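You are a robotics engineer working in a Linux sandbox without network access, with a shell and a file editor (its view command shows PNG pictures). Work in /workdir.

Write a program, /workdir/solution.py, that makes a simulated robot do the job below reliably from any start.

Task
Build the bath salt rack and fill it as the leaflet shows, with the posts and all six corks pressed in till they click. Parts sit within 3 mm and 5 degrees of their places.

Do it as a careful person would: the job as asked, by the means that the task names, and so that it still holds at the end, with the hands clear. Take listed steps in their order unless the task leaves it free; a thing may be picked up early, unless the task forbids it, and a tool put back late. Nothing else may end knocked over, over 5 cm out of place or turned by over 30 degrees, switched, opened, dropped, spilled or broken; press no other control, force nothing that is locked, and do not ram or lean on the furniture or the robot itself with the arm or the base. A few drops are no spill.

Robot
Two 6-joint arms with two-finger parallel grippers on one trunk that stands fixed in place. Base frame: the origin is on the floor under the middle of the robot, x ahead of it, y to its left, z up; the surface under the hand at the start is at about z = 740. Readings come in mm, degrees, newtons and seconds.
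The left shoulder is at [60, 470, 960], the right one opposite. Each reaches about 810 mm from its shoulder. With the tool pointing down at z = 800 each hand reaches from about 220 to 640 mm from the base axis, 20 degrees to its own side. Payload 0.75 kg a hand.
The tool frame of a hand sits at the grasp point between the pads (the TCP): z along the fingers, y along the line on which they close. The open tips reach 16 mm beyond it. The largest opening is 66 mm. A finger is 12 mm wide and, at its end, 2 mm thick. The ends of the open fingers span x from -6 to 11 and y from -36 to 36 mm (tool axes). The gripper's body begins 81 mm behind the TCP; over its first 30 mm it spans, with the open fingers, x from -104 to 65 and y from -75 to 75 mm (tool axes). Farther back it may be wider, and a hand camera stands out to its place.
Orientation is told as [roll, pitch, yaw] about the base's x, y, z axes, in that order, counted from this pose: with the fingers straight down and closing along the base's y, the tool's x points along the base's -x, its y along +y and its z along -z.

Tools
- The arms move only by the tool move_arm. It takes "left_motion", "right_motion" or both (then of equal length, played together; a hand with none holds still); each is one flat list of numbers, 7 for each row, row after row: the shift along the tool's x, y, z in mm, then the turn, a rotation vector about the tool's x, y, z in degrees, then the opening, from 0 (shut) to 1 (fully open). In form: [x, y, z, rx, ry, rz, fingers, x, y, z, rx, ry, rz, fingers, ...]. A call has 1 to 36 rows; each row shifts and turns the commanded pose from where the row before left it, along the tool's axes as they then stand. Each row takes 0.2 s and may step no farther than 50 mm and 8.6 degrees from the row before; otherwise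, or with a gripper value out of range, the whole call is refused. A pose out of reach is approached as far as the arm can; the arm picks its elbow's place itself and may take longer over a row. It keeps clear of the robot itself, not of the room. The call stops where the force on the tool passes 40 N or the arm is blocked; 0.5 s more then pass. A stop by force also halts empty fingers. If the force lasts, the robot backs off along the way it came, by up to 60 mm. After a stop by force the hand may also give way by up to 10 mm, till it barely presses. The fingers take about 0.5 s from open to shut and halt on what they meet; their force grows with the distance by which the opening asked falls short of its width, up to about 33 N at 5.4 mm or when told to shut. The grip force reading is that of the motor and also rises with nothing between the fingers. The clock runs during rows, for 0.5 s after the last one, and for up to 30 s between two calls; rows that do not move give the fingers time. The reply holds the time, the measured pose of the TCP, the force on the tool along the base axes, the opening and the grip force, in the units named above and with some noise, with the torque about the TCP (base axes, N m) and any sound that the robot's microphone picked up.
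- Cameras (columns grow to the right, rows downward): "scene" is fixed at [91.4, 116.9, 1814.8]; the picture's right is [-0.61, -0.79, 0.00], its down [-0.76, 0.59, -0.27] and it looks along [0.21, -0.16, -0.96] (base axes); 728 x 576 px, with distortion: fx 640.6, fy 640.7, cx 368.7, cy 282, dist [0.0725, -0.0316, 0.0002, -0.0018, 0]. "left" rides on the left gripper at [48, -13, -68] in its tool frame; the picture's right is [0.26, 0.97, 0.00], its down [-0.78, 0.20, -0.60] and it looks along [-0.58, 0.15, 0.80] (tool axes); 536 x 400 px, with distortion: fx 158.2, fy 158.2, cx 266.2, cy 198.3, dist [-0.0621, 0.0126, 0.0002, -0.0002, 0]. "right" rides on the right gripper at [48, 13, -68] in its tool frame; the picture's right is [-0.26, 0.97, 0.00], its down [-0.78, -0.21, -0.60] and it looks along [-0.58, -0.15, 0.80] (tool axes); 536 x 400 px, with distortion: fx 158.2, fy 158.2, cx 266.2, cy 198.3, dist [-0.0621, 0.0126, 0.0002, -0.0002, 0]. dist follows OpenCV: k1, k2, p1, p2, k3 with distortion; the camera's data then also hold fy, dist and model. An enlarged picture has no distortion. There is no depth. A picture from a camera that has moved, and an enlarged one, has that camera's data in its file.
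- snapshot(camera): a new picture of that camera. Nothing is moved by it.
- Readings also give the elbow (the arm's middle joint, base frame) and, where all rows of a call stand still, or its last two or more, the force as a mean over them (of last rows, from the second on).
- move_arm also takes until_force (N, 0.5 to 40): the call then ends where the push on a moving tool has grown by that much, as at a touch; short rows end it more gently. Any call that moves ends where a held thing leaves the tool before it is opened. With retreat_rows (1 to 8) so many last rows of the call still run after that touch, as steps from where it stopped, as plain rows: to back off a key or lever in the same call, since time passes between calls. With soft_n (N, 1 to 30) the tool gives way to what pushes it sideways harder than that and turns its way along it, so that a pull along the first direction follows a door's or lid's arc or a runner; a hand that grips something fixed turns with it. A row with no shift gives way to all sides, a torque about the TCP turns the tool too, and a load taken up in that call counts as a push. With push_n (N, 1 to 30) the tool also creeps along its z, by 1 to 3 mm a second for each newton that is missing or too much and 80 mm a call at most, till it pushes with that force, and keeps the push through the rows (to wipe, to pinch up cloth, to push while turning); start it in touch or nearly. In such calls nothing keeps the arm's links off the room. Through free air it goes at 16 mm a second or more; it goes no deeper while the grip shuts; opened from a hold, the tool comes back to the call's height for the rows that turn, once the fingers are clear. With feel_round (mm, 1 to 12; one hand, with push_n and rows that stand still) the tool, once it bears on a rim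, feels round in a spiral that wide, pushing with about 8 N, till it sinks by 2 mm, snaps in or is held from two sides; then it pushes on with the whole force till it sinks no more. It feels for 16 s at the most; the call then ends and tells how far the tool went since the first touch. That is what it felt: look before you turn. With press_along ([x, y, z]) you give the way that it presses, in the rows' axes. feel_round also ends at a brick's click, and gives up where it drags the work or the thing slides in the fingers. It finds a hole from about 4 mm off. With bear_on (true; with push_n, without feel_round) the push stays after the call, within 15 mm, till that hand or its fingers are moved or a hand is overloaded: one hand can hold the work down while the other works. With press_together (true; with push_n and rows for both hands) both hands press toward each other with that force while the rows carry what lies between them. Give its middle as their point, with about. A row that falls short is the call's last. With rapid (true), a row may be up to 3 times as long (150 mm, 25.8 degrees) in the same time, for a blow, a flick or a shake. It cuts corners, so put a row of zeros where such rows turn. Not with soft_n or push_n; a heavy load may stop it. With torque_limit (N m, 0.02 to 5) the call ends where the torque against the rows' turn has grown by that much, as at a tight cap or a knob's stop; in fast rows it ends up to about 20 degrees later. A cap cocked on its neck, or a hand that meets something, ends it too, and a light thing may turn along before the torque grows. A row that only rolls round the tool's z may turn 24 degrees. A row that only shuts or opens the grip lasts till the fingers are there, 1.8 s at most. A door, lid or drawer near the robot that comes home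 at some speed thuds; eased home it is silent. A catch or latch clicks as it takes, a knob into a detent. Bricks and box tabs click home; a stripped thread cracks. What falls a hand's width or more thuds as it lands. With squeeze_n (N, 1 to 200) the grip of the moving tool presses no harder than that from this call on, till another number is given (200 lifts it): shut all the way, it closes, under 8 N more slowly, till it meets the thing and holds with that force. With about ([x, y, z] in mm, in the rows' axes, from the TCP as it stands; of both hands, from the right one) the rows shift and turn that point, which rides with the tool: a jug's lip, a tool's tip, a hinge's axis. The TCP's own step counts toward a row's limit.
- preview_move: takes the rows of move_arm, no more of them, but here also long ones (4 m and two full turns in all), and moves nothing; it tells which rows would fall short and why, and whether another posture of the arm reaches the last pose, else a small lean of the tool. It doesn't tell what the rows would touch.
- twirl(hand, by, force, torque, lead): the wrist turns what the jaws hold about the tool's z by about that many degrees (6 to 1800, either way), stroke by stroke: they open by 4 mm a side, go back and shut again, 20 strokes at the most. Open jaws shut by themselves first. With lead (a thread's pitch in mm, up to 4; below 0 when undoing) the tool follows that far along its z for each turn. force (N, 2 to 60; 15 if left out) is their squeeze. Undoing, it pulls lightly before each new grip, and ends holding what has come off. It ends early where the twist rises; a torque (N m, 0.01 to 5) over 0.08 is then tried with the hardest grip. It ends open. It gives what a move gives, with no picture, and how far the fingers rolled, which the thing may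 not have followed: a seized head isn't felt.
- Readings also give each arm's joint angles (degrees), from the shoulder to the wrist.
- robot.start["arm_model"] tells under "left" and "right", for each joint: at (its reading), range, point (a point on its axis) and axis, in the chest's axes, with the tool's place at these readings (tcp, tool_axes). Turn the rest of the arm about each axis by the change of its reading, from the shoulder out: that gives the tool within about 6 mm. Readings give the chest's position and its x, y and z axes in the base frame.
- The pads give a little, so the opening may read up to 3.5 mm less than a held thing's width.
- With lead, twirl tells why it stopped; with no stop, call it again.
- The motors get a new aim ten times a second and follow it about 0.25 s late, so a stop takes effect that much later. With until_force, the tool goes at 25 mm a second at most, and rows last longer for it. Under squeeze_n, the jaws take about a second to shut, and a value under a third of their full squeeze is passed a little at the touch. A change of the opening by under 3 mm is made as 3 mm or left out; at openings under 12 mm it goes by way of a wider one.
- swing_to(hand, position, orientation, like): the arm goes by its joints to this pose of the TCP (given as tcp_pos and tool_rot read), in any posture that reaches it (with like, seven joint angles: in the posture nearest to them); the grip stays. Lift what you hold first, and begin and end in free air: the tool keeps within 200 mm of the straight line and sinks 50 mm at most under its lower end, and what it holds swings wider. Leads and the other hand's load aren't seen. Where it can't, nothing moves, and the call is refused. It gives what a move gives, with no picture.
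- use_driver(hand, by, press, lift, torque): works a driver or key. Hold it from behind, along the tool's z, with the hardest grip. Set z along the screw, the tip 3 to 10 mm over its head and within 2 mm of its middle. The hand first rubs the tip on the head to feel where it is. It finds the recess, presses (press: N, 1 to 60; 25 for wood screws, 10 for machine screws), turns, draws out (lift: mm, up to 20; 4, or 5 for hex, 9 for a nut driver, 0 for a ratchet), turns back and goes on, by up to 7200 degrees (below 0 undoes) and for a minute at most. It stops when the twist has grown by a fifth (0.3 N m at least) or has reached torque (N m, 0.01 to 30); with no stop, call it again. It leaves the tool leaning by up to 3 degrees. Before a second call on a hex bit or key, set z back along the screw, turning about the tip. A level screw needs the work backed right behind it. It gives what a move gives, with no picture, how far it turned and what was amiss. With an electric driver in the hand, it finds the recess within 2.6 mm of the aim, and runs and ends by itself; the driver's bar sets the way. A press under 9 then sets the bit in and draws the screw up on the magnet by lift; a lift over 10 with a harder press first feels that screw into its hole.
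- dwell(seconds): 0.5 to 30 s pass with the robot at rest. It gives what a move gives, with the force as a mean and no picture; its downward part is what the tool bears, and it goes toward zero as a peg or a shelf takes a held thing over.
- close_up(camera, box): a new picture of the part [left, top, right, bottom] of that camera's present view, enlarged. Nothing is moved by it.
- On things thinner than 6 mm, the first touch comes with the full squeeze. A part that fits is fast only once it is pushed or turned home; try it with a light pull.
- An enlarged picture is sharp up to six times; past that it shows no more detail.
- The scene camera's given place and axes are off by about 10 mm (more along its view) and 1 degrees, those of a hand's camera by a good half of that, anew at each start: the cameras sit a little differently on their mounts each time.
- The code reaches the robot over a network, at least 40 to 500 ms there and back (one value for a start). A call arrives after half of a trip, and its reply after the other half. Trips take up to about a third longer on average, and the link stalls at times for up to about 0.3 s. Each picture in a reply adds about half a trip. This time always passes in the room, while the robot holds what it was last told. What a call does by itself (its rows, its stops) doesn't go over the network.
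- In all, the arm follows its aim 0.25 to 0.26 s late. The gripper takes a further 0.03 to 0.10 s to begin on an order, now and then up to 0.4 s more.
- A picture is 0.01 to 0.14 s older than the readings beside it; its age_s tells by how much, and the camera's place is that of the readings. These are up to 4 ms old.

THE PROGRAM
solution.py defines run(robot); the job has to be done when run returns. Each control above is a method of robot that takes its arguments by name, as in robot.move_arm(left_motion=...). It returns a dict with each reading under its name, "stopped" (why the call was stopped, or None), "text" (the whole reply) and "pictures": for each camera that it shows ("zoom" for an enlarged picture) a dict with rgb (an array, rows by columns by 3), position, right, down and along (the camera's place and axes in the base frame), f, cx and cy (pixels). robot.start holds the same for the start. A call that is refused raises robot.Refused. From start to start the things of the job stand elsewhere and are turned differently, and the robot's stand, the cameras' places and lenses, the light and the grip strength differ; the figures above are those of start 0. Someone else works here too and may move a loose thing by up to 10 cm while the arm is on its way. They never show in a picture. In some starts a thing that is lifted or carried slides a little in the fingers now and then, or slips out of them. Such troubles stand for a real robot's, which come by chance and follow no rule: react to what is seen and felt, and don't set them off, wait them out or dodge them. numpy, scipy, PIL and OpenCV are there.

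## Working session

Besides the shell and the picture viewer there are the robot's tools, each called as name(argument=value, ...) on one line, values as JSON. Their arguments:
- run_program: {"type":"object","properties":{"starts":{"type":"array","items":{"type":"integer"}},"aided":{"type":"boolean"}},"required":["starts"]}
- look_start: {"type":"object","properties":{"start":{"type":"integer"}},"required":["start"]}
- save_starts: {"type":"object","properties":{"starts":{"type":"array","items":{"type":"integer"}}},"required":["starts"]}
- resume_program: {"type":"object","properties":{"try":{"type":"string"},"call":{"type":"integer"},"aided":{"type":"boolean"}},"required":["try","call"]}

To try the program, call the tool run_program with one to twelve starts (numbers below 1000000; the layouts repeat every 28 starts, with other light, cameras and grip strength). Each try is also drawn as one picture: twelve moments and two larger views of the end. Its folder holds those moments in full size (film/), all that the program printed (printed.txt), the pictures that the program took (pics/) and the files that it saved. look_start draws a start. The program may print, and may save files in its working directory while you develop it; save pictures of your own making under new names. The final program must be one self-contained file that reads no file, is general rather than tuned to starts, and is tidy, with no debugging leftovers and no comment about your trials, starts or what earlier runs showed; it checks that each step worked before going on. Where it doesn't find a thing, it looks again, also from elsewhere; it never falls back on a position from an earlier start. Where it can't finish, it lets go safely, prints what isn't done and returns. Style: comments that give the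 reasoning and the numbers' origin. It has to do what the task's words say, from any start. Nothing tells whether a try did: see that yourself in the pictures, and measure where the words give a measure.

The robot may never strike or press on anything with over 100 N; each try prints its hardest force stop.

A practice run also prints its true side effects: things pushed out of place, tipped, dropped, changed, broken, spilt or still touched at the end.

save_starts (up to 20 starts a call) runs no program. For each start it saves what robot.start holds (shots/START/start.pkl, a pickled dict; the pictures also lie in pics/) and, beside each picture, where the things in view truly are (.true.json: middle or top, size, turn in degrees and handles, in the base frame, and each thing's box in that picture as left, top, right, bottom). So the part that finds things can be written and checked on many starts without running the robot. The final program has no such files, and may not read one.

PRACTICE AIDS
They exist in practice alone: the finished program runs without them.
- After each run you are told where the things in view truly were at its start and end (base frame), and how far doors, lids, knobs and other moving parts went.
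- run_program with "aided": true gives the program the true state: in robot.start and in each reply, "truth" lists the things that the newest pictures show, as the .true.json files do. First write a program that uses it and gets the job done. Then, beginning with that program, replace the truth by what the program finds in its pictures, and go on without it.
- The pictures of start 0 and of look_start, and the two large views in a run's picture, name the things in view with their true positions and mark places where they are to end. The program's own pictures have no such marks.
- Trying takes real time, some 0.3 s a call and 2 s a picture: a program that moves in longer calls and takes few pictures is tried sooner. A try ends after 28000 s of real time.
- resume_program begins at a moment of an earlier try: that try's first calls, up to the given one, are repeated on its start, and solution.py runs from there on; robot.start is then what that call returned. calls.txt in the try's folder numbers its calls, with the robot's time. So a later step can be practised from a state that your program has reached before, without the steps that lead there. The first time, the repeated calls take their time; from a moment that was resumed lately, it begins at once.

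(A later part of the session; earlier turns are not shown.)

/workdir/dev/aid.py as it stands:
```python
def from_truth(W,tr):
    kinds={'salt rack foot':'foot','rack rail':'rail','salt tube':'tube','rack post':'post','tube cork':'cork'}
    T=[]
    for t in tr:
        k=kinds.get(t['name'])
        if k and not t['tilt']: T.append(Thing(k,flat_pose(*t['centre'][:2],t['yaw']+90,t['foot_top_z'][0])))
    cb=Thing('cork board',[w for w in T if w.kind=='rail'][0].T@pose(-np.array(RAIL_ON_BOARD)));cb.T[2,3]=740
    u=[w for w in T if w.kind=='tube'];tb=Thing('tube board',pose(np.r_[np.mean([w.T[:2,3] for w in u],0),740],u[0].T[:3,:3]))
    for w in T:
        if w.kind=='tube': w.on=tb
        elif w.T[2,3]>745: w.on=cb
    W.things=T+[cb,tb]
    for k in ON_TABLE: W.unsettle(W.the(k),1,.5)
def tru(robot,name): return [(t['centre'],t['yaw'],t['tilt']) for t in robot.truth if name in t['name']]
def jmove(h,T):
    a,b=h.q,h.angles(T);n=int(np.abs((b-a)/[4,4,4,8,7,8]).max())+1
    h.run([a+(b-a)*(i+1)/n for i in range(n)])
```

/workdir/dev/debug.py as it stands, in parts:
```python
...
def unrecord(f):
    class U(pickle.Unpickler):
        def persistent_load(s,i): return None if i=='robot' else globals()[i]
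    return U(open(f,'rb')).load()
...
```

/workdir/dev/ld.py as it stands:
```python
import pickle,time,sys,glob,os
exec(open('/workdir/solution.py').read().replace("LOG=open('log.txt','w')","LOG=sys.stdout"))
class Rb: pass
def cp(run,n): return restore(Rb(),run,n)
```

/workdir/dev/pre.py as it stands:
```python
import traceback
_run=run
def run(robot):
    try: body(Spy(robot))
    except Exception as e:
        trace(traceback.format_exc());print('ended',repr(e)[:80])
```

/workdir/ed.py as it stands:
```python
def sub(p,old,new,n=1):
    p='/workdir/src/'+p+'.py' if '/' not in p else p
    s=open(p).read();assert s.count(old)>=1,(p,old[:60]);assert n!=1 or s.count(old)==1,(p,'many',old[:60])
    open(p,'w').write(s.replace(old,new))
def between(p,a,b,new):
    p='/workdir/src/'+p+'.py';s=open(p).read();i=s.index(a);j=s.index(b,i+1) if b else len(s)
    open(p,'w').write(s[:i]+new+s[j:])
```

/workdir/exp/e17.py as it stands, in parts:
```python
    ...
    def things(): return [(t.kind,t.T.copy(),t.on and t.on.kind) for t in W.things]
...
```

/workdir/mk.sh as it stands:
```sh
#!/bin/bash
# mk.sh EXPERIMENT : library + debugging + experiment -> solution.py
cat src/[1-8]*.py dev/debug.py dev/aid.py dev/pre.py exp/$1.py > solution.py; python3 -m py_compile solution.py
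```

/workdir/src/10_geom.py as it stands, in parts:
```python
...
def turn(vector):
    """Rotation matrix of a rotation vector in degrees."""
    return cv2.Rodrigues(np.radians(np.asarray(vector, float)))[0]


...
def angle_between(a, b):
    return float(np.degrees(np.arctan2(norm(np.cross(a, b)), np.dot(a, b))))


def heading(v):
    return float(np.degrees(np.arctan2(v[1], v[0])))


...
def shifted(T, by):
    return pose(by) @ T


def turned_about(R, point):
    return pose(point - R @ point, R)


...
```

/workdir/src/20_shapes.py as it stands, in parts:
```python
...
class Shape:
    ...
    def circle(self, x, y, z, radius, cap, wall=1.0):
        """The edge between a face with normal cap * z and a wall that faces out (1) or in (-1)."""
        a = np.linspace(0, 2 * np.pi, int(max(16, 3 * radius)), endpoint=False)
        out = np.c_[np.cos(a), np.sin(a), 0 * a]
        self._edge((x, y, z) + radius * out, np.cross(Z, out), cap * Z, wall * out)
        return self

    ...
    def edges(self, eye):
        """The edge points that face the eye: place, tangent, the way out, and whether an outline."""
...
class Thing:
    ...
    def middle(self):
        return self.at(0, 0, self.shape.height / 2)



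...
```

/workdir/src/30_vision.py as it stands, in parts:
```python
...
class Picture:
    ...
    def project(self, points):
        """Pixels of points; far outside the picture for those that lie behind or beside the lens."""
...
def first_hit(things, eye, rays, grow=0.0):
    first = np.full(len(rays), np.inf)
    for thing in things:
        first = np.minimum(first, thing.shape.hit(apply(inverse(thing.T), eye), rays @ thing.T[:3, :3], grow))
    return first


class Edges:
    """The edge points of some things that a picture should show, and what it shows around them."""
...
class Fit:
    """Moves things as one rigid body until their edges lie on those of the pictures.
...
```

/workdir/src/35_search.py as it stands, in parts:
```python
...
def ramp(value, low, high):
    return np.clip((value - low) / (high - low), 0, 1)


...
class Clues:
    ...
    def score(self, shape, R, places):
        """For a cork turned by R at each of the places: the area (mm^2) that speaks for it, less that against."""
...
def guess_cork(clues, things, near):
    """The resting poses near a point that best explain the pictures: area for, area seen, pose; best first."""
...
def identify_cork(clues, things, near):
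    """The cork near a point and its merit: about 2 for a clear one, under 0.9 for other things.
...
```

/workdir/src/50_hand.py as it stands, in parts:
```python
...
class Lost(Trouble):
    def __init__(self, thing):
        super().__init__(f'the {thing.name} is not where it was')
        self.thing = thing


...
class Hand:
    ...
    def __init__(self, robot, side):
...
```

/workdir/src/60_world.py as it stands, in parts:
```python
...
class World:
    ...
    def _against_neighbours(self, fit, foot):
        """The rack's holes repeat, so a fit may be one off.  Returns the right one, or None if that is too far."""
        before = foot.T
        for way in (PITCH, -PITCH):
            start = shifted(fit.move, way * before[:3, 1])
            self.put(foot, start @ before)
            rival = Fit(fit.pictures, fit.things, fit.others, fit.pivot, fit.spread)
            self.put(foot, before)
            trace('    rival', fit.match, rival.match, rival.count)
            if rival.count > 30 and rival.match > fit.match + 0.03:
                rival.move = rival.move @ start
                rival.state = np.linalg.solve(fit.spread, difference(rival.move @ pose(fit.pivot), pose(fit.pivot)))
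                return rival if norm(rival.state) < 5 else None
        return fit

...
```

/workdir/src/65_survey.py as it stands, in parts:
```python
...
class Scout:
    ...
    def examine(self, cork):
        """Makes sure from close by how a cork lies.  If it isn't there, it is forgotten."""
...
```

```bash
cd /workdir && ./L 038_start14 483 520 150 | grep -vE "settle|travel|locate" | head -40; ./L 038_start7 153 192 150 | grep -vE "settle" | head -70
```

```text
[483] DROPPED cork
[487] CORK 2.21 [ 305.8 -378.2  751.8] 0.87 85.93
[487] CORK 1.96 [ 350.9 -558.1  752.4] 92.05 163.18
[487] CORK 1.49 [ 400.2 -374.5  773. ] 2.72 149.69
[491] EXAMINED 1.07 (array([ 403.2, -375.2,  773.5]), 4.3285419492926325, -169.32196619732414)
[495] EXAMINED 1.85 (array([ 350.6, -557.7,  752.9]), 90.29222554521533, 163.86800134106304)
[495] plan cork right 8.82 70.0 25.04 18.87 [-30.2  16.4 146.7  91.6  19.   84. ]
[495] plan cork right 0.41 20.0 21.21 78.93 [   3.6   19.5  125.    37.9   35.9 -114.4]
[497]   refine cork 0.39 74 [-0.4 -3.5 -0.5  1.2 -2.5  0.1] [0.3 0.4 0.7 1.2 1.6 4. ]
[500]   refine cork 0.29 75 [-0.8 -0.9 -0.2 -0.1 -1.  -0.1] [0.3 0.6 0.5 1.  1.3 3.9]
[500] TROUBLE the cork is not where it was
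[500] CHECKPOINT trouble
[506] CORK 2.18 [ 306.  -378.3  751.8] 0.52 78.99
[506] CORK 2.02 [ 350.7 -557.8  753. ] 91.67 163.61
[506] CORK 1.47 [ 400.2 -374.7  773.1] 2.54 135.61
[510] EXAMINED 1.03 (array([ 403.3, -375.3,  773.5]), 5.094790803461006, -176.5532327491179)
[514] EXAMINED 1.84 (array([ 350.6, -557.6,  753. ]), 90.1501242457644, 164.2407905528761)
[514] plan cork right 8.71 70.0 24.92 19.41 [-30.3  16.4 146.5  90.3  19.1  84.8]
[514] plan cork right 0.5 20.0 22.72 -48.94 [ 27.1  19.7 125.2 -38.7  36.4 123.8]
[516]   refine cork 0.4 73 [-3.2  3.2 -0.5 -2.7 -2.  -0.4] [0.3 0.5 0.6 1.3 1.6 4. ]
[519]   refine cork 0.25 71 [-0.3  2.4 -0.7 -1.7 -0.6 -0.3] [0.6 0.8 0.5 1.7 2.  3.9]
[519] TROUBLE the cork is not where it was
[519] CHECKPOINT trouble
[153]   locate right cork board 0.86 641 [-0.1 -0.2 -0.4 -0.   0.   0. ] [0.6 0.6 0.6 0.1 0.1 0.1]
[153]   refine rail 0.9 320 [-0.  -0.  -0.  -0.  -0.1  0. ] [0.  0.1 0.1 0.1 0.3 0. ]
[153]   off by [-0.4  1.2  0.1]
[154]   width 41.4
[155]  travel right [261.8 -14.5 875.6] 0.0 (190, 40) 27 [ 65.6  32.9  77.2   2.4  68.6 -23.6] 0.35
[159]     rival 0.74 0.33 457.05
[159]     rival 0.74 0.77 232.79
[159]   locate right foot 0.74 329 None None
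[159] TROUBLE the foot is not where it was
[159] CHECKPOINT trouble
[160]  travel right [ 318. -500. 1040.] 0.0 (0, 0) 21 [ -7.4 -18.4 112.8   1.8  84.6 -11.1] 1.0
[161]  travel left [ 338.1   72.9 1108.1] 0.0 (0, 0) 20 [-59.4  21.6  51.9  10.4  97.5 -62. ] None
[163] spot foot 0.72 [332. -16.] -2.0
[163]     rival 0.89 0.61 348.09
[163]     rival 0.89 0.67 294.55
[163]   locate left foot 0.89 336 [-6.6 -1.8  0.   0.  -0.1  1.1] [8.6 7.3 1.  0.3 0.3 2.9]
[163]  travel left [ 290.8   -4.9 1010. ] 0.0 (0, 0) 4 [-66.7  32.4  52.5   6.6  89.9 -71.7] None
[165]   locate left foot 0.93 664 [-0.3 -0.   0.7  0.1 -0.2 -0.1] [1.8 1.7 1.  0.3 0.3 0.2]
[165] FOOT [326.9 -18.1] -0.97 [326.9 -18.1] 647.1 647.1 [ 38.3 345.9  62.7 166.5 173.1 115.4] [ 38.3 345.9  62.7 166.5 173.1 115.4] 0
[165]  travel left [ 260.  500. 1040.] 0.0 (0, 0) 22 [  9.9 -29.9 122.   -2.6  86.6   4.6] None
[166]  travel right [391.9 -21.3 875.6] 0.0 (0, 0) 19 [ 52.8  46.5  52.5   2.6  79.4 143.9] 0.9
[169]     rival 0.82 0.87 292.5
[169]   locate right foot 0.82 429 None None
[169] TROUBLE the foot is not where it was
[169] CHECKPOINT trouble
[170]  travel right [ 319.9 -500.  1040. ] 0.0 (0, 0) 19 [ -8.6 -18.2 112.7   3.4  84.3  -4.7] 0.69
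[171]  travel left [ 338.1   72.9 1108.1] 0.0 (0, 0) 20 [-59.4  21.3  52.2  10.6  97.2 -62. ] None
[173] spot foot 0.71 [328. -16.] -2.0
[173]     rival 0.9 0.6 347.63
[173]     rival 0.9 0.68 291.94
[173]   locate left foot 0.9 329 [-3.1 -1.9 -0.1  0.  -0.   1.1] [8.5 7.3 0.9 0.2 0.2 2.9]
[173]  travel left [ 290.2   -5.2 1010. ] 0.0 (0, 0) 4 [-66.8  32.3  52.6   6.7  89.9 -71.7] None
[175]   locate left foot 0.93 664 [ 0.1 -0.1  0.3  0.  -0.1 -0.2] [1.7 1.6 1.  0.2 0.3 0.2]
[175] FOOT [326.5 -18.2] -0.95 [326.5 -18.2] 646.75 646.75 [ 38.2 345.7  62.6 166.3 173.  115.4] [ 38.2 345.7  62.6 166.3 173.  115.4] 0
[175]  travel left [ 260.  500. 1040.] 0.0 (0, 0) 22 [ 10.  -29.9 122.   -2.6  86.6   4.7] None
[176]  travel right [261.6 -15.  875.6] 0.0 (0, 0) 21 [ 65.5  33.   77.1   2.5  68.5 -23.4] 1.54
[179]     rival 0.8 0.35 441.33
[179]     rival 0.8 0.87 212.86
[179]   locate right foot 0.8 314 None None
[179] TROUBLE the foot is not where it was
[179] CHECKPOINT trouble
[180]  travel right [ 320.7 -500.  1040. ] 0.0 (0, 0) 21 [ -7.1 -18.4 112.8   1.6  83.8 -12.6] 1.23
[181]  travel left [ 338.1   72.9 1108.1] 0.0 (0, 0) 20 [-59.4  21.3  52.3  10.6  97.2 -62. ] None
[183] spot foot 0.72 [328. -16.] -2.0
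[183]     rival 0.88 0.6 347.83
[183]     rival 0.88 0.67 297.59
[183]   locate left foot 0.88 336 [-3.6 -2.1  0.   0.  -0.   1.1] [8.5 7.2 0.9 0.2 0.2 2.9]
[183]  travel left [ 289.7   -5.3 1010. ] 0.0 (0, 0) 4 [-66.9  32.3  52.6   6.7  89.9 -71.8] None
[185]   locate left foot 0.92 664 [ 0.5  0.2  0.4  0.1 -0.  -0.1] [1.6 1.6 1.  0.2 0.2 0.2]
[185] FOOT [326.4 -18.1] -0.94 [326.4 -18.1] 646.79 646.79 [ 38.3 345.9  62.7 166.5 173.1 115.5] [ 38.3 345.9  62.7 166.5 173.1 115.5] 0
[185]  travel left [ 260.  500. 1040.] 0.0 (0, 0) 22 [ 10.  -29.9 122.   -2.6  86.6   4.7] None
[186]  travel right [391.4 -21.4 875.6] 0.0 (0, 0) 19 [ 52.8  46.4  52.6   2.6  79.3 143.9] 0.26
[189]     rival 0.83 0.84 246.21
[189]     rival 0.83 0.31 500.61
[189]   locate right foot 0.83 366 [-1.4 -0.4 -0.2 -0.1 -0.  -0.1] [1.8 1.9 1.1 0.3 0.3 0.3]
[189]   refine rail 0.84 583 [ 0.5 -0.1 -4.1  0.4  0.4  0.3] [0.  0.  0.1 0.1 0.4 0. ]
[189]   at [64.5  0.4 44. ] [-0.8 -0.6 57.3] grip [ 0.1  1.  13.7]
```

```bash
cd /workdir && sed -n '/^def resting/,$p' src/35_search.py | head -5; grep -n "^def \|^class \|    def " src/35_search.py; sed -n '/^class Clues/,$p' src/35_search.py
```

```text
8:def ramp(value, low, high):
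12:def from_above(picture, z):
25:def spot_slab(picture, kind, yaws, taken, side=0):
44:def front_edge(picture):
62:def floor_map(things, corner, size):
70:def strip_points(board):
76:def wood_colour(picture, colour, things):
84:def salt_hue(picture, tube, things):
97:def mouth_is_open(picture, tube):
107:class Clues:
114:    def __init__(self, picture, things, wood):
131:    def follow(self, board):
137:    def explain(self, things):
150:    def blobs(self):
162:    def score(self, shape, R, places):
182:def guess_cork(clues, things, near):
202:def identify_cork(clues, things, near):
class Clues:
    """How much each pixel of a picture looks like a cork's head and like its plug, from -1 to 1.

    All is counted from the boards' pale wood, which takes the camera's colour cast and exposure out.
    A head is 0.1 redder than that wood, 0.1 less yellow and 0.55 darker; a plug is much like the wood.
    """

    def __init__(self, picture, things, wood):
        """wood: its colour in an earlier picture, for one that shows none."""
        self.picture = picture
        colour = np.dstack([picture.tint, np.log(picture.smooth.mean(axis=2) + 12)])
        seen = wood_colour(picture, colour, things)
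        self.wood = wood if seen is None else seen
        red, yellow, light = np.moveaxis(colour - self.wood, -1, 0)
        table, bright = ramp(red - yellow, 0.5, 0.75), ramp(light, -0.32, -0.15)
        head = (ramp(red - yellow, 0.07, 0.15) * ramp(red, -0.02, 0.04) * ramp(yellow, -0.3, -0.22)
                * ramp(light, -1.6, -1.3) * (1 - bright) * (1 - table))
        plug = (1 - ramp(red - yellow, 0.25, 0.45)) * ramp(light, -0.75, -0.3) * (1 - head)
        # Shaded wood, a head's side and a plug in its head's shadow look alike, and count for little.
        self.head = (1.15 * head - 0.15 - 0.85 * np.maximum(table, bright)).astype(np.float32)
        self.plug = (plug - np.maximum(table, 0.4 * head)).astype(np.float32)
        self.depth, self.anchor = None, None
        self.explain(things)

    def follow(self, board):
        """Keeps the picture's pose true to the board, whose place gets better known with every look."""
        if self.anchor is None:
            self.anchor = inverse(board.T) @ self.picture.T
        self.picture.T = board.T @ self.anchor

    def explain(self, things):
        """Notes how far along each pixel's ray the first known thing is, and which pixels show a cork."""
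        picture, step = self.picture, 2
        columns, rows = [np.arange(step / 2 - 0.5, n, step) for n in picture.size]
        rays = unit(picture.rays(np.stack(np.meshgrid(columns, rows), axis=-1)))
        solid, cork = [cv2.resize(np.minimum(hit, 5e3).reshape(len(rows), -1).astype(np.float32), tuple(picture.size),
                                  interpolation=cv2.INTER_NEAREST)
                       for hit in (first_hit(things, picture.eye, rays),
                                   first_hit([t for t in things if t.kind in ('cork', 'post', 'tube')], picture.eye, rays, 1.5))]
        self.depth = solid if self.depth is None else np.minimum(self.depth, solid)
        self.head[cork < 5e3] = np.minimum(self.head[cork < 5e3], 0)
        self.plug[solid < 5e3] = np.minimum(self.plug[solid < 5e3], 0)

    def blobs(self):
        """The places and areas (mm^2) of patches that look like part of a cork's head."""
        picture, found = self.picture, []
        mask = cv2.morphologyEx(((self.head > 0.2) & (picture.blind < 0.1)).astype(np.uint8), cv2.MORPH_OPEN, np.ones((3, 3)))
        thickness = cv2.distanceTransform(mask, cv2.DIST_L2, 3)
        for row, column in np.argwhere((thickness >= cv2.dilate(thickness, np.ones((15, 15)))) & (thickness > 1.9)):
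            ray = picture.rays([column, row])[0]
            if unit(ray)[2] < -0.4:
                reach = min(self.depth[row, column] / norm(ray), (TABLE_Z - picture.eye[2]) / ray[2]) + 17 / ray[2]
                found.append((thickness[row, column] * reach / picture.focal[0], picture.eye + reach * ray))
        return found

    def score(self, shape, R, places):
        """For a cork turned by R at each of the places: the area (mm^2) that speaks for it, less that against."""
        picture, middle = self.picture, places.mean(axis=0) + R[:, 2] * shape.height / 2
        along = unit(middle - picture.eye)
        steps = np.arange(-shape.radius, shape.radius, 2.0)
        sheet = np.stack(np.meshgrid(steps, steps, [0.0]), -1).reshape(-1, 3) @ turn_between(Z, along).T
        eye, rays = (picture.eye - places.mean(axis=0)) @ R, (middle + sheet - picture.eye) @ R
        hit = shape.hit(eye, rays)
        skin = eye + rays[hit < np.inf] * hit[hit < np.inf, None]
        points = places[:, None] + skin @ R.T
        pixels = picture.project(points)
        seen = picture.shows(pixels) & (picture.sample(self.depth, pixels) > np.linalg.norm(points - picture.eye, axis=-1) - 3)
        likeness = np.where(skin[:, 2] > PLUG_LENGTH - 0.01, picture.sample(self.head, pixels), picture.sample(self.plug, pixels))
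        return 4 * np.sum(seen * likeness, axis=1), 4 * np.sum(seen, axis=1)


# A cork rests on its plug, on its head, on its head's side, or on the rims of both, which tips it by 22 degrees.
CORK_RESTS = [np.eye(3), turn(180 * X)] + [turn(a * Z) @ turn(tilt * Y) for tilt in (90, 68) for a in range(0, 360, 20)]


def guess_cork(clues, things, near):
    """The resting poses near a point that best explain the pictures: area for, area seen, pose; best first."""
    shape, reach, guesses = SHAPES['cork'], 36, []
    floor = floor_map(things, near - reach, 2 * reach + 1)
    steps = np.arange(-12, 13, 2.0)
    shifts = np.stack(np.meshgrid(steps, steps, [0.0]), -1).reshape(-1, 3)
    for R in CORK_RESTS:
        rim = (shape.fixed[::2, 0] - 17.5 * Z) @ R.T
        cells = np.clip(np.rint(shifts[:, None, :2] + 0.95 * rim[:, :2] + reach).astype(int), 0, 2 * reach)
        heights = np.max(floor[cells[..., 0], cells[..., 1]] - rim[:, 2], axis=1)
        places = np.c_[near[:2] + shifts[:, :2], heights] - 17.5 * R[:, 2]
        if R[2, 2] > 0.99:
            holes = [board.at(x, y, CORK_STRIP_TOP - PLUG_LENGTH) for board in things if board.kind == 'cork board'
                     for x, y in CORK_HOLES]
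            places = np.array([hole for hole in holes if norm((hole - near)[:2]) < 20] + list(places))
        good, seen = np.sum([clue.score(shape, R, places) for clue in clues], axis=0)
        guesses.append((good.max(), seen[good.argmax()], pose(places[good.argmax()], R)))
    return sorted(guesses, key=lambda guess: -guess[0])


def identify_cork(clues, things, near):
    """The cork near a point and its merit: about 2 for a clear one, under 0.9 for other things.

    The best few guesses are fitted by their edges, which decide.
    """
    best, tested, guesses = (0.0, None), [], guess_cork(clues, things, near)
    if guesses[0][0] < max(100, 0.15 * guesses[0][1]):
        return best
    for good, _, T in guesses:
        # Lying guesses come in dozens; only the few best and unlike ones of each tilt are worth a fit.
        alike = [angle_between(T[:3, 2], axis) for axis in tested if abs(axis[2] - T[2, 2]) < 0.1]
        if abs(T[2, 2]) < 0.9 and (len(alike) > 2 or good < 100 or min(alike, default=90) < 50):
            continue
        tested.append(T[:3, 2])
        cork, lying = Thing('cork', T), abs(T[2, 2]) < 0.9
        fit = Fit([clue.picture for clue in clues], [cork], things, cork.middle,
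                  np.diag([1.5, 1.5, 1.0, 6, 6, 10] if lying else [2.5, 2.5, 1.0, 4, 4, 0.1]))
        good, seen = np.sum([clue.score(cork.shape, cork.T[:3, :3], cork.T[None, :3, 3]) for clue in clues], axis=0)[:, 0]
        merit = good / max(seen, 300) + 1.5 * fit.match * min(1, fit.count / 30)
        trace('    guess', angle_between(cork.axis, Z), heading(cork.axis), good, seen, fit.match, fit.count, merit)
        if merit > best[0]:
            best = merit, cork
    return best
```

```bash
cd /workdir && cat > dev/rv.py <<'EOF'
import re,glob
for f in sorted(glob.glob('runs/02[5-9]_*/log.txt')+glob.glob('runs/03*/log.txt')):
    L=open(f).read().splitlines();shift=''
    for i,l in enumerate(L):
        if 'INJECTED SHIFT' in l: shift=l
        if 'DONE' in l: shift=''
        if ' rival ' in l:
            p=l.split();a,b,n=map(float,p[2:5])
            nxt=next(x for x in L[i:] if 'locate' in x).split()
            if b>a-0.0 : print(f[5:-8],p[0],a,b,int(n),'fit n',nxt[5],'None' in nxt,shift[-40:])
EOF
python3 dev/rv.py; for s in "0 482 486" "11 337 364" "11 559 563" "14 83 87" "14 394 398" "18 508 512" "0 174 178"; do set -- $s; echo "-- $1"; ./L 038_start$1 $2 $3 120 | grep -E "rival|locate .* foot|TROUB|INJ"; done
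```

```text
025_start61 [23] 0.68 0.98 456 fit n 465 False 
025_start61 [216] 0.78 0.91 11 fit n 88 False 
025_start64 [456] 0.66 0.67 584 fit n 702 False 
027_start90 [244] 0.74 0.76 444 fit n 636 False 
027_start99 [211] 0.83 0.85 372 fit n 491 False 
027_start99 [247] 0.82 0.85 466 fit n 535 False 
036_start108 [274] 0.74 0.79 19 fit n 119 False 
036_start110 [275] 0.85 0.86 436 fit n 504 False 
036_start125 [456] 0.65 0.69 655 fit n 774 True 
037_start142 [331] 0.68 0.69 413 fit n 569 False 
037_start145 [23] 0.68 0.97 454 fit n 464 False 
037_start148 [383] 0.59 0.62 283 fit n 523 False 
037_start155 [205] 0.84 0.86 386 fit n 507 False 
038_start0 [177] 0.7 0.75 668 fit n 638 False IFT tube [-8.5 25.   0.   0.   0.  -1.2]
038_start0 [485] 0.56 0.69 725 fit n 755 True rk [ 12.4 -37.5   0.    0.    0.   -3.9]
038_start11 [510] 0.56 0.57 777 fit n 936 False 
038_start14 [86] 0.79 0.94 709 fit n 592 True st [ -2.2 -31.2   0.    0.    0.    2.6]
038_start18 [138] 0.6 0.98 377 fit n 283 False IFT post [ 2.  24.4  0.   0.   0.   2. ]
038_start18 [511] 0.66 0.71 727 fit n 718 False rk [-12.  -24.3   0.    0.    0.    2.9]
038_start4 [133] 0.69 1.0 407 fit n 492 False st [  2.1 -21.6   0.    0.    0.    2.3]
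038_start4 [174] 0.96 0.97 356 fit n 356 False 
038_start4 [333] 0.7 0.72 390 fit n 486 False 
038_start7 [159] 0.74 0.77 232 fit n 329 True 
038_start7 [169] 0.82 0.87 292 fit n 429 True 
038_start7 [179] 0.8 0.87 212 fit n 314 True 
038_start7 [189] 0.83 0.84 246 fit n 366 False 
-- 0
[482] INJECTED SHIFT cork [ 12.4 -37.5   0.    0.    0.   -3.9]
[485]     rival 0.56 0.69 725.11
[485]   locate right foot 0.56 755 None None
[485] TROUBLE the foot is not where it was
-- 11
[337] INJECTED SHIFT tube [  7.  -42.6   0.    0.    0.   -0.9]
[337] TROUBLE the green tube is held so that it does not reach its place
[363]   locate left foot 0.43 653 None None
[363] TROUBLE the foot is not where it was
-- 11
[559] INJECTED SHIFT cork [ -0.9 -41.5   0.    0.    0.    4.5]
[562]   locate right foot 0.43 736 None None
[562] TROUBLE the foot is not where it was
-- 14
[83] INJECTED SHIFT post [ -2.2 -31.2   0.    0.    0.    2.6]
[86]     rival 0.79 0.7 509.49
[86]     rival 0.79 0.94 709.22
[86]   locate right foot 0.79 592 None None
[86] TROUBLE the foot is not where it was
-- 14
[394] INJECTED SHIFT cork [-12.5  27.5   0.    0.    0.    2.4]
[397]   locate right foot 0.5 889 None None
[397] TROUBLE the foot is not where it was
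-- 18
[508] INJECTED SHIFT cork [-12.  -24.3   0.    0.    0.    2.9]
[511]     rival 0.66 0.71 727.97
[511]   locate right foot 0.71 718 [10.1 24.1  0.   0.1 -0.5 -2.7] [7.4 7.3 1.  0.3 0.3 3.1]
-- 0
[174] INJECTED SHIFT tube [-8.5 25.   0.   0.   0.  -1.2]
[177]     rival 0.7 0.64 620.47
[177]     rival 0.7 0.75 668.3
[177]   locate left foot 0.75 638 [  8.5 -27.   -1.3  -0.1   0.1   1.3] [7.3 7.4 1.3 0.3 0.3 3. ]
```

```bash
cd /workdir && python3 - <<'EOF'
from ed import *
sub('60_world','''            if rival.count > 30 and rival.match > fit.match + 0.03:
''','''            # With the rack's ends out of view, a wrong fit can have the larger share of fewer edges.
            explains_more = rival.match * rival.count > fit.match * fit.count
            if rival.count > 30 and rival.match > fit.match + (0.03 if explains_more else 0.15):
''')
between('35_search','''def identify_cork(''',None,'''def identify_cork(clues, things, near):
    """The cork near a point and its merit: about 2 for a clear one, under 0.9 for other things.

    The best few guesses are fitted by their edges, which decide.
    """
    def rated(T, spread):
        cork = Thing('cork', T)
        fit = Fit([clue.picture for clue in clues], [cork], things, cork.middle, np.diag(spread))
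        good, seen = np.sum([clue.score(cork.shape, cork.T[:3, :3], cork.T[None, :3, 3]) for clue in clues], axis=0)[:, 0]
        trace('    guess', angle_between(cork.axis, Z), heading(cork.axis), cork.middle, good, seen, fit.match, fit.count)
        return good / max(seen, 300) + 1.5 * fit.match * min(1, fit.count / 30), cork

    fits, tested, guesses = [(0.0, None)], [], guess_cork(clues, things, near)
    if guesses[0][0] < max(100, 0.15 * guesses[0][1]):
        return fits[0]
    for good, _, T in guesses:
        # Lying guesses come in dozens; only the few best and unlike ones of each tilt are worth a fit.
        alike = [angle_between(T[:3, 2], axis) for axis in tested if abs(axis[2] - T[2, 2]) < 0.1]
        lying = abs(T[2, 2]) < 0.9
        if not lying or (len(alike) < 3 and good > 100 and min(alike, default=90) > 50):
            tested.append(T[:3, 2])
            fits.append(rated(T, [1.5, 1.5, 1.0, 6, 6, 10] if lying else [2.5, 2.5, 1.0, 4, 4, 0.1]))
    merit, cork = max(fits, key=lambda fit: fit[0])
    if 0.9 < merit < 1.55:
        # A poor fit may be of a cork that leans on something, or is stuck aslant in a hole.
        for axis in [turn(angle * Z) @ X for angle in range(0, 360, 60)]:
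            T = shifted(turned_about(turn(20 * axis), cork.middle) @ cork.T, -3 * Z)
            fits += [fit for fit in [rated(T, [3, 3, 3, 7, 7, 7])] if fit[0] > merit + 0.3]
    return max(fits, key=lambda fit: fit[0])


''')
EOF
./mk.sh full; cat > dev/t31.py <<'EOF'
exec(open('dev/ld.py').read())
import re
def trace(*a): pass
from multiprocessing import Pool
def one(f):
    sc,views,near=unrecord(f);W=sc.world
    for v in views:
        v.__init__(v.picture,W.things,v.wood)
    if not views: return f,'no views'
    m,c=identify_cork(views,W.things,near)
    n=int(f.split('/')[-1][:4]);old=[l for l in open(f.split('/rec')[0]+'/log.txt') if l.startswith(f'[{n}] EXAMINED')]
    o=old[0].split('EXAMINED')[1].split()[0] if old else '?'
    return f[5:],o,round(m,2),c and (c.middle,round(angle_between(c.axis,Z)))
fs=sorted(glob.glob('runs/03[678]*/rec/*examine.pkl'))
with Pool(8) as p:
    R=p.map(one,fs)
print(len(R))
for r in R:
    if len(r)<3 or r[2]<1.55 or float(r[1])<1.55: print(r)
EOF
nproc; time python3 dev/t31.py
```

```text
2
79
('036_start105/rec/0038_examine.pkl', '1.33', np.float64(1.33), (array([ 558.3, -320.6,  759.8]), 84))
('036_start105/rec/0356_examine.pkl', '1.46', np.float64(1.47), (array([ 552.4, -323. ,  759.6]), 70))
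('036_start110/rec/0038_examine.pkl', '1.09', np.float64(1.09), (array([ 392.5, -194.5,  758.5]), 7))
('036_start110/rec/0390_examine.pkl', '1.06', np.float64(1.08), (array([ 390.4, -195.4,  761.1]), 7))
('036_start120/rec/0036_examine.pkl', '1.43', np.float64(1.42), (array([ 558. , -404.5,  760. ]), 88))
('036_start121/rec/0036_examine.pkl', '1.4', np.float64(1.43), (array([ 414.1, -117.4,  761.3]), 6))
('036_start121/rec/0311_examine.pkl', '1.4', np.float64(1.4), (array([ 412. , -118.2,  761.4]), 6))
('037_start142/rec/0038_examine.pkl', '0.0', 0.0, None)
('037_start142/rec/0042_examine.pkl', '0.0', 0.0, None)
('037_start142/rec/0046_examine.pkl', '1.47', np.float64(1.47), (array([ 401.6, -360.5,  759.6]), 89))
('037_start142/rec/0359_examine.pkl', '1.51', np.float64(1.52), (array([ 402. , -361.4,  759.6]), 89))
('037_start142/rec/0406_examine.pkl', '1.55', np.float64(1.54), (array([ 401.4, -361.4,  759.6]), 89))
('037_start143/rec/0038_examine.pkl', '1.29', np.float64(1.27), (array([ 389. , -251.8,  758.2]), 7))
('037_start143/rec/0314_examine.pkl', '1.27', np.float64(1.28), (array([ 389.2, -253.6,  761.2]), 6))
('037_start148/rec/0038_examine.pkl', '1.37', np.float64(1.37), (array([ 557.7, -404.1,  760.1]), 88))
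('037_start148/rec/0042_examine.pkl', '1.42', np.float64(1.43), (array([ 640.2, -328. ,  751.2]), 1))
('037_start148/rec/0054_examine.pkl', '1.41', np.float64(1.39), (array([ 558., -404.,  760.]), 88))
('037_start148/rec/0369_examine.pkl', '1.37', np.float64(1.36), (array([ 639.5, -327.6,  751.4]), 2))
('037_start150/rec/0385_examine.pkl', '1.53', np.float64(1.56), (array([ 487.7, -360.8,  759.8]), 7))
('038_start11/rec/0036_examine.pkl', '0.0', 0.0, None)
('038_start11/rec/0399_examine.pkl', '0.0', 0.0, None)
('038_start11/rec/0442_examine.pkl', '0.0', 0.0, None)
('038_start14/rec/0491_examine.pkl', '1.07', np.float64(1.1), (array([ 403.3, -375.2,  773.5]), 8))
('038_start14/rec/0510_examine.pkl', '1.03', np.float64(1.1), (array([ 403.3, -375.3,  773.5]), 4))
('038_start14/rec/0529_examine.pkl', '1.06', np.float64(1.07), (array([ 403.3, -375.3,  773.5]), 6))
('038_start14/rec/0543_examine.pkl', '1.1', np.float64(1.09), (array([ 403.3, -375.3,  773.4]), 8))
('038_start14/rec/0561_examine.pkl', '1.07', np.float64(1.09), (array([ 403.3, -375.2,  773.6]), 8))
('038_start7/rec/0443_examine.pkl', '1.45', np.float64(1.41), (array([ 401.5, -270.5,  771.5]), 68))
real	0m58.259s
user	1m53.143s
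sys	0m2.089s
```

```bash
cd /workdir && cat > dev/t32.py <<'EOF'
exec(open('dev/ld.py').read())
ims=[]
for f in sys.argv[1:]:
    sc,views,near=unrecord('runs/'+f);W=sc.world
    for v in views: v.__init__(v.picture,W.things,v.wood)
    print(f,near);m,c=identify_cork(views,W.things,near)
    for v in views[:2]:
        p=v.picture;u=p.project(c.middle[None])[0].astype(int);r=60
        a=cv2.getRectSubPix(p.rgb[...,::-1].astype(np.uint8),(2*r,2*r),tuple(map(float,u)));a=cv2.resize(a,None,fx=2.5,fy=2.5,interpolation=cv2.INTER_CUBIC)
        h=cv2.resize(cv2.getRectSubPix(v.head,(2*r,2*r),tuple(map(float,u))),None,fx=2.5,fy=2.5);h=np.dstack([np.clip(-h,0,1),np.clip(h,0,1),0*h])*255
        e=Edges(p,[c],W.things)
        for q in e.pixels: cv2.circle(a,tuple(((q-u+r)*2.5).astype(int).tolist()),1,(0,255,0),-1)
        ims+=[a,h.astype(np.uint8)]
cv2.imwrite('/tmp/m.png',np.vstack([np.hstack(ims[i:i+4]) for i in range(0,len(ims),4)]))
EOF
python3 dev/t32.py 038_start14/rec/0491_examine.pkl 036_start110/rec/0390_examine.pkl 037_start143/rec/0314_examine.pkl | cut -c1-150
```

```text
038_start14/rec/0491_examine.pkl [ 400.3 -374.6  773. ]
[0]     guess 74.7 175.65 [ 408.  -375.6  773.2] 477.08 1388.0 0.32 167.0
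[0]     guess 69.11 -129.15 [ 406.9 -372.7  773.5] 437.78 1388.0 0.34 164.0
[0]     guess 68.71 124.17 [ 405.5 -378.8  773.2] 405.35 1356.0 0.3 164.47
[0]     guess 84.73 -177.5 [ 407.6 -375.   773.8] 421.08 1344.0 0.31 168.7
[0]     guess 6.4 -172.98 [ 403.2 -375.2  773.6] 352.7 1300.0 0.53 119.83
[0]     guess 88.57 105.45 [ 405.  -381.6  774.1] 363.7 1196.0 0.21 158.53
[0]     guess 96.49 -52.93 [ 401.3 -372.3  774.2] 300.64 1260.0 0.28 172.5
[0]     guess 177.24 92.54 [ 404.3 -374.5  773. ] 38.05 1204.0 0.43 169.36
[0]     guess 21.28 -131.34 [ 404.3 -373.   769.2] 473.65 1276.0 0.56 100.03
[0]     guess 8.13 -111.74 [ 403.4 -374.3  767.7] 509.66 1288.0 0.59 123.28
[0]     guess 7.01 129.1 [ 403.6 -376.   767.6] 482.31 1324.0 0.59 122.43
[0]     guess 18.15 146.79 [ 404.8 -376.8  768.4] 504.71 1264.0 0.6 110.12
[0]     guess 27.33 160.91 [ 406.1 -376.5  768.9] 509.33 1268.0 0.65 110.05
[0]     guess 24.48 -159.01 [ 405.8 -374.1  768.3] 496.8 1264.0 0.62 110.69
036_start110/rec/0390_examine.pkl [ 390.4 -195.7  762. ]
[0]     guess 96.58 153.13 [ 393.6 -195.9  759.7] 329.47 1152.0 0.21 135.19
[0]     guess 66.62 -71.93 [ 390.7 -190.5  759.5] 270.8 1272.0 0.24 150.39
[0]     guess 62.25 154.7 [ 396.2 -198.2  759.5] 181.27 1388.0 0.36 153.0
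[0]     guess 84.83 -72.97 [ 393.8 -183.7  760.1] 217.84 1200.0 0.16 163.71
[0]     guess 55.19 101.89 [ 391.9 -200.3  759.7] 193.92 1384.0 0.3 156.95
[0]     guess 94.18 86.42 [ 396.2 -197.4  760. ] 131.71 1196.0 0.22 149.86
[0]     guess 6.44 -0.11 [ 390.4 -195.5  761.2] 148.69 1332.0 0.66 135.82
[0]     guess 179.36 73.62 [ 395.1 -198.4  758.3] -16.68 1200.0 0.33 163.87
[0]     guess 9.71 -50.69 [ 390.6 -194.8  760.1] 165.48 1336.0 0.68 135.96
[0]     guess 14.06 -18.53 [ 389.9 -194.9  760.8] 154.2 1332.0 0.63 136.0
[0]     guess 17.45 14.07 [ 389.6 -196.   760.3] 183.39 1332.0 0.62 138.0
[0]     guess 8.01 31.28 [ 390.6 -196.   759.9] 141.98 1360.0 0.67 135.48
[0]     guess 10.74 147.13 [ 391.  -195.9  760.2] 197.45 1288.0 0.51 108.24
[0]     guess 8.65 -158.1 [ 391.5 -195.3  760.4] 177.42 1284.0 0.53 108.79
037_start143/rec/0314_examine.pkl [ 389.2 -253.3  759.8]
[0]     guess 59.38 -100.15 [ 390.6 -247.9  759.4] 403.02 1376.0 0.31 156.54
[0]     guess 96.19 163.62 [ 392.2 -253.1  759.8] 359.44 1176.0 0.22 136.63
[0]     guess 61.93 166.44 [ 395.2 -254.8  759.9] 305.99 1384.0 0.39 147.0
[0]     guess 88.36 -92.07 [ 391.1 -243.4  759.9] 361.5 1208.0 0.17 133.65
[0]     guess 58.63 -149.72 [ 394.  -251.3  760.5] 336.58 1388.0 0.32 152.0
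[0]     guess 87.72 -142.2 [ 397.  -247.5  760.2] 308.72 1292.0 0.21 164.94
[0]     guess 6.28 16.9 [ 389.2 -253.6  761.2] 270.22 1332.0 0.71 135.66
[0]     guess 179.03 -58.76 [ 393.9 -256.2  758.2] -25.14 1200.0 0.31 162.04
[0]     guess 10.55 -47.75 [ 389.2 -252.4  760.4] 289.26 1336.0 0.71 135.78
[0]     guess 14.8 -13.8 [ 388.7 -253.   760. ] 298.91 1328.0 0.69 137.0
[0]     guess 8.3 20.3 [ 389.1 -253.7  760.1] 283.87 1340.0 0.75 135.89
[0]     guess 7.79 27.61 [ 389.2 -253.7  760.1] 272.44 1344.0 0.77 136.65
[0]     guess 13.16 162.14 [ 391.3 -253.9  760.4] 301.81 1252.0 0.48 108.76
[0]     guess 13.87 -142.6 [ 390.8 -252.3  760.5] 314.13 1280.0 0.53 109.69
```

View /tmp/m.png

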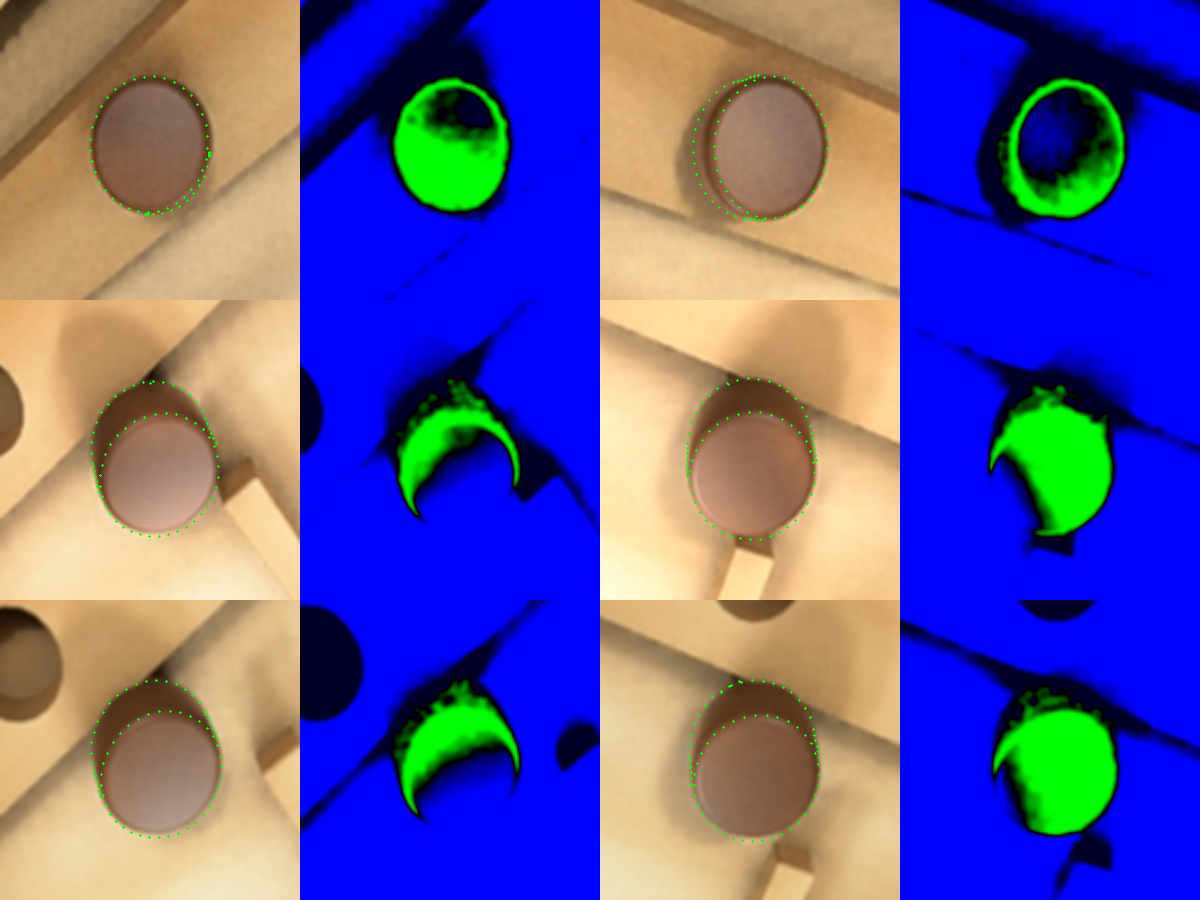

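```bash
cd /workdir && sed -n 1,58p src/30_vision.py | grep -n -i -B1 -A3 tint; cat > dev/t33.py <<'EOF'
exec(open('dev/ld.py').read())
def trace(*a): pass
np.set_printoptions(precision=2)
for f in ['038_start14/rec/0491_examine.pkl','036_start110/rec/0390_examine.pkl','037_start143/rec/0314_examine.pkl','036_start121/rec/0311_examine.pkl','037_start148/rec/0038_examine.pkl','037_start148/rec/0042_examine.pkl']:
    sc,views,near=unrecord('runs/'+f);W=sc.world
    for v in views: v.__init__(v.picture,W.things,v.wood)
    m,c=identify_cork(views,W.things,near)
    for v in views[:2]:
        p=v.picture;col=np.dstack([p.tint,np.log(p.smooth.mean(axis=2)+12)])-v.wood
        rays=p.rays(np.stack(np.meshgrid(np.arange(0,p.size[0],2.),np.arange(0,p.size[1],2.)),-1))
        hit=first_hit([c],p.eye,rays,-1.0)<np.inf;board=(first_hit(W.things,p.eye,rays)<np.inf)&~(first_hit([c],p.eye,rays,2)<np.inf)
        C=col[::2,::2].reshape(-1,3);H=v.head[::2,::2].ravel();ok=p.blind[::2,::2].ravel()<.1
        bad=hit&(H<-.3)&ok;b=board&ok&(C[:,2]>-.25)
        print(f[4:14],round(m,2),'bad share',round(bad.sum()/max(1,hit.sum()),2),'cork r,y,l',*([np.percentile(C[bad],q,axis=0) for q in(10,50,90)] if bad.sum()>5 else []),'| wood',*[np.percentile(C[b],q,axis=0) for q in(1,10,90)])
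EOF
python3 dev/t33.py
```

```text
15-        self.smooth = cv2.GaussianBlur(self.rgb, (0, 0), 0.9)
16:        # The tint, red over green and green over blue, is much the same in light and in shadow.
17-        # The 12 keeps the grain of dark places out of it.
18:        self.tint = -np.diff(np.log(self.smooth + 12), axis=2)
19:        layers = np.dstack([self.smooth, self.tint[..., 0]])
20-        self.slopes = [cv2.Sobel(layers, -1, dx, 1 - dx, ksize=3) / 8 for dx in (1, 0)]
21-        self.light = cv2.GaussianBlur(self.rgb.mean(axis=2), (0, 0), 3.0) + 12
22-
start14/re 1.38 bad share 0.0 cork r,y,l | wood [-0.17 -0.21 -0.23] [-0.1  -0.12 -0.14] [0.03 0.05 0.21]
start14/re 1.38 bad share 0.19 cork r,y,l [-0.02 -0.22 -0.26] [-0.01 -0.2  -0.23] [ 0.01 -0.19 -0.21] | wood [-0.17 -0.21 -0.22] [-0.08 -0.1  -0.14] [0.03 0.06 0.13]
start110/r 1.1 bad share 0.45 cork r,y,l [-0.04 -0.26 -0.24] [-0.03 -0.24 -0.13] [-0.01 -0.2   0.  ] | wood [-0.2  -0.25 -0.24] [-0.1  -0.12 -0.2 ] [0.03 0.06 0.19]
start110/r 1.1 bad share 0.12 cork r,y,l [ 0.   -0.19 -0.21] [ 0.02 -0.17 -0.16] [ 0.04 -0.14 -0.07] | wood [-0.25 -0.25 -0.24] [-0.18 -0.16 -0.19] [0.02 0.05 0.22]
start143/r 1.27 bad share 0.41 cork r,y,l [-0.08 -0.3  -0.24] [-0.05 -0.27 -0.16] [-0.02 -0.22 -0.06] | wood [-0.19 -0.25 -0.23] [-0.09 -0.13 -0.15] [0.03 0.05 0.17]
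start143/r 1.27 bad share 0.04 cork r,y,l [-0.04 -0.23 -0.25] [-0.02 -0.21 -0.2 ] [ 0.   -0.16 -0.15] | wood [-0.19 -0.23 -0.24] [-0.11 -0.15 -0.14] [0.02 0.04 0.21]
start121/r 1.4 bad share 0.15 cork r,y,l [-0.05 -0.24 -0.28] [-0.04 -0.23 -0.24] [-0.01 -0.14 -0.18] | wood [-0.14 -0.21 -0.23] [-0.09 -0.13 -0.13] [0.07 0.07 0.19]
start121/r 1.4 bad share 0.01 cork r,y,l [ 0.02 -0.   -0.29] [ 0.03  0.01 -0.26] [ 0.04  0.01 -0.2 ] | wood [-0.15 -0.28 -0.23] [-0.1  -0.13 -0.15] [0.05 0.07 0.2 ]
start148/r 1.37 bad share 0.23 cork r,y,l [-0.03 -0.15 -0.23] [-0.01 -0.12 -0.14] [0.06 0.04 0.06] | wood [-0.08 -0.18 -0.24] [-0.04 -0.06 -0.18] [0.05 0.05 0.11]
start148/r 1.37 bad share 0.16 cork r,y,l [-0.04 -0.16 -0.26] [ 0.05  0.03 -0.17] [0.06 0.05 0.06] | wood [-0.07 -0.13 -0.24] [-0.05 -0.07 -0.19] [0.05 0.06 0.11]
start148/r 1.43 bad share 0.41 cork r,y,l [-0.07 -0.29 -0.22] [-0.03 -0.24 -0.14] [ 0.02 -0.18 -0.02] | wood [-0.08 -0.15 -0.24] [-0.05 -0.09 -0.17] [0.07 0.04 0.12]
start148/r 1.43 bad share 0.09 cork r,y,l [-0.05 -0.28 -0.27] [-0.02 -0.24 -0.23] [ 0.01 -0.19 -0.15] | wood [-0.08 -0.14 -0.24] [-0.05 -0.08 -0.18] [0.09 0.07 0.05]
```

```bash
cd /workdir && python3 - <<'EOF'
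from ed import *
sub('35_search','''        # Shaded wood, a head's side and a plug in its head's shadow look alike, and count for little.
        self.head = (1.15 * head - 0.15 - 0.85 * np.maximum(table, bright)).astype(np.float32)
''','''        # Glare makes a head as light as the wood but leaves it pinker; that speaks neither for nor against.
        glare = ramp(red - yellow, 0.1, 0.16) * ramp(red, -0.13, -0.07) * (1 - ramp(red, 0.04, 0.1)) * ramp(light, -0.6, -0.4)
        # Shaded wood, a head's side and a plug in its head's shadow look alike, and count for little.
        self.head = np.maximum(1.15 * head - 0.15 - 0.85 * np.maximum(table, bright), glare - 1).astype(np.float32)
''')
sub('35_search','fit[0] > merit + 0.3]','fit[0] > merit + 0.15]')
EOF
./mk.sh full; sed -i 's/    return f\[5:\],o,round(m,2),c and (c.middle,round(angle_between(c.axis,Z)))/    t=re.findall(r"[-\\d.]+",old[0].split("array")[1]) if old and "array" in old[0] else None\n    return f[5:-12],o,float(round(m,2)),c and (c.middle,round(angle_between(c.axis,Z))),t and c and (round(norm(c.middle-np.array(t[:3],float)),1).item(),round(float(t[3])))/; s/if len(r)<3 or r\[2\]<1.55 or float(r\[1\])<1.55: print(r)/if len(r)<3 or r[2]<1.55 or float(r[1])<1.55 or r[4][0]>2: print(*r)/' dev/t31.py; python3 dev/t31.py
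```

```text
multiprocessing.pool.RemoteTraceback: 
"""
Traceback (most recent call last):
  File "/workdir/dev/t31.py", line 14, in one
    return f[5:-12],o,float(round(m,2)),c and (c.middle,round(angle_between(c.axis,Z))),t and c and (round(norm(c.middle-np.array(t[:3],float)),1).item(),round(float(t[3])))
                                                                                                     ^^^^^^^^^^^^^^^^^^^^^^^^^^^^^^^^^^^^^^^^^^^^^^^^^^
AttributeError: 'float' object has no attribute 'item'
"""

The above exception was the direct cause of the following exception:

Traceback (most recent call last):
  File "/workdir/dev/t31.py", line 17, in <module>
    R=p.map(one,fs)
AttributeError: 'float' object has no attribute 'item'
```

```bash
cd /workdir && sed -i 's/,1).item(),round/,1),round/' dev/t31.py; python3 dev/t31.py | sed 's/np.float64//g; s/array//g'
```

```text
79
036_start105/rec/0038 1.33 1.33 (([ 558.3, -320.6,  759.8]), 84) (0.0, 84)
036_start105/rec/0356 1.46 1.49 (([ 552.4, -323. ,  759.6]), 69) (0.0, 70)
036_start110/rec/0038 1.09 1.31 (([ 392.5, -194.5,  758.5]), 7) (0.1, 7)
036_start110/rec/0390 1.06 1.32 (([ 390.6, -195.4,  760. ]), 7) (1.1, 7)
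036_start120/rec/0036 1.43 1.42 (([ 558. , -404.5,  760. ]), 88) (0.0, 88)
036_start121/rec/0036 1.4 1.47 (([ 414.1, -117.4,  761.3]), 6) (0.1, 6)
036_start121/rec/0311 1.4 1.44 (([ 412. , -118.2,  761.4]), 6) (0.0, 6)
037_start142/rec/0038 0.0 0.0 None None
037_start142/rec/0042 0.0 0.0 None None
037_start142/rec/0046 1.47 1.47 (([ 401.6, -360.5,  759.7]), 89) (0.1, 89)
037_start142/rec/0359 1.51 1.53 (([ 402. , -361.4,  759.6]), 89) (0.1, 89)
037_start143/rec/0038 1.29 1.43 (([ 389. , -251.8,  758.2]), 7) (0.0, 7)
037_start143/rec/0314 1.27 1.51 (([ 389.4, -253.5,  759.9]), 7) (1.4, 6)
037_start148/rec/0038 1.37 1.37 (([ 557.7, -404.1,  760.1]), 88) (0.1, 88)
037_start148/rec/0042 1.42 1.62 (([ 640.2, -328. ,  751.2]), 1) (0.1, 1)
037_start148/rec/0054 1.41 1.4 (([ 558., -404.,  760.]), 88) (0.0, 88)
037_start148/rec/0369 1.37 1.56 (([ 639.5, -327.6,  751.4]), 2) (0.1, 2)
037_start150/rec/0385 1.53 1.57 (([ 487.7, -360.8,  759.8]), 7) (0.0, 7)
038_start11/rec/0036 0.0 0.0 None None
038_start11/rec/0399 0.0 0.0 None None
038_start11/rec/0442 0.0 0.0 None None
038_start14/rec/0491 1.07 1.44 (([ 406.1, -376.5,  768.8]), 27) (5.7, 4)
038_start14/rec/0510 1.03 1.41 (([ 406. , -374.3,  768.1]), 25) (6.1, 5)
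038_start14/rec/0529 1.06 1.48 (([ 406.9, -375.8,  765.3]), 21) (8.9, 7)
038_start14/rec/0543 1.1 1.46 (([ 406. , -376.7,  768.9]), 26) (5.5, 7)
038_start14/rec/0561 1.07 1.44 (([ 405.9, -376.7,  769. ]), 26) (5.6, 7)
038_start7/rec/0443 1.45 1.42 (([ 401.5, -270.5,  771.4]), 68) (0.1, 68)
```

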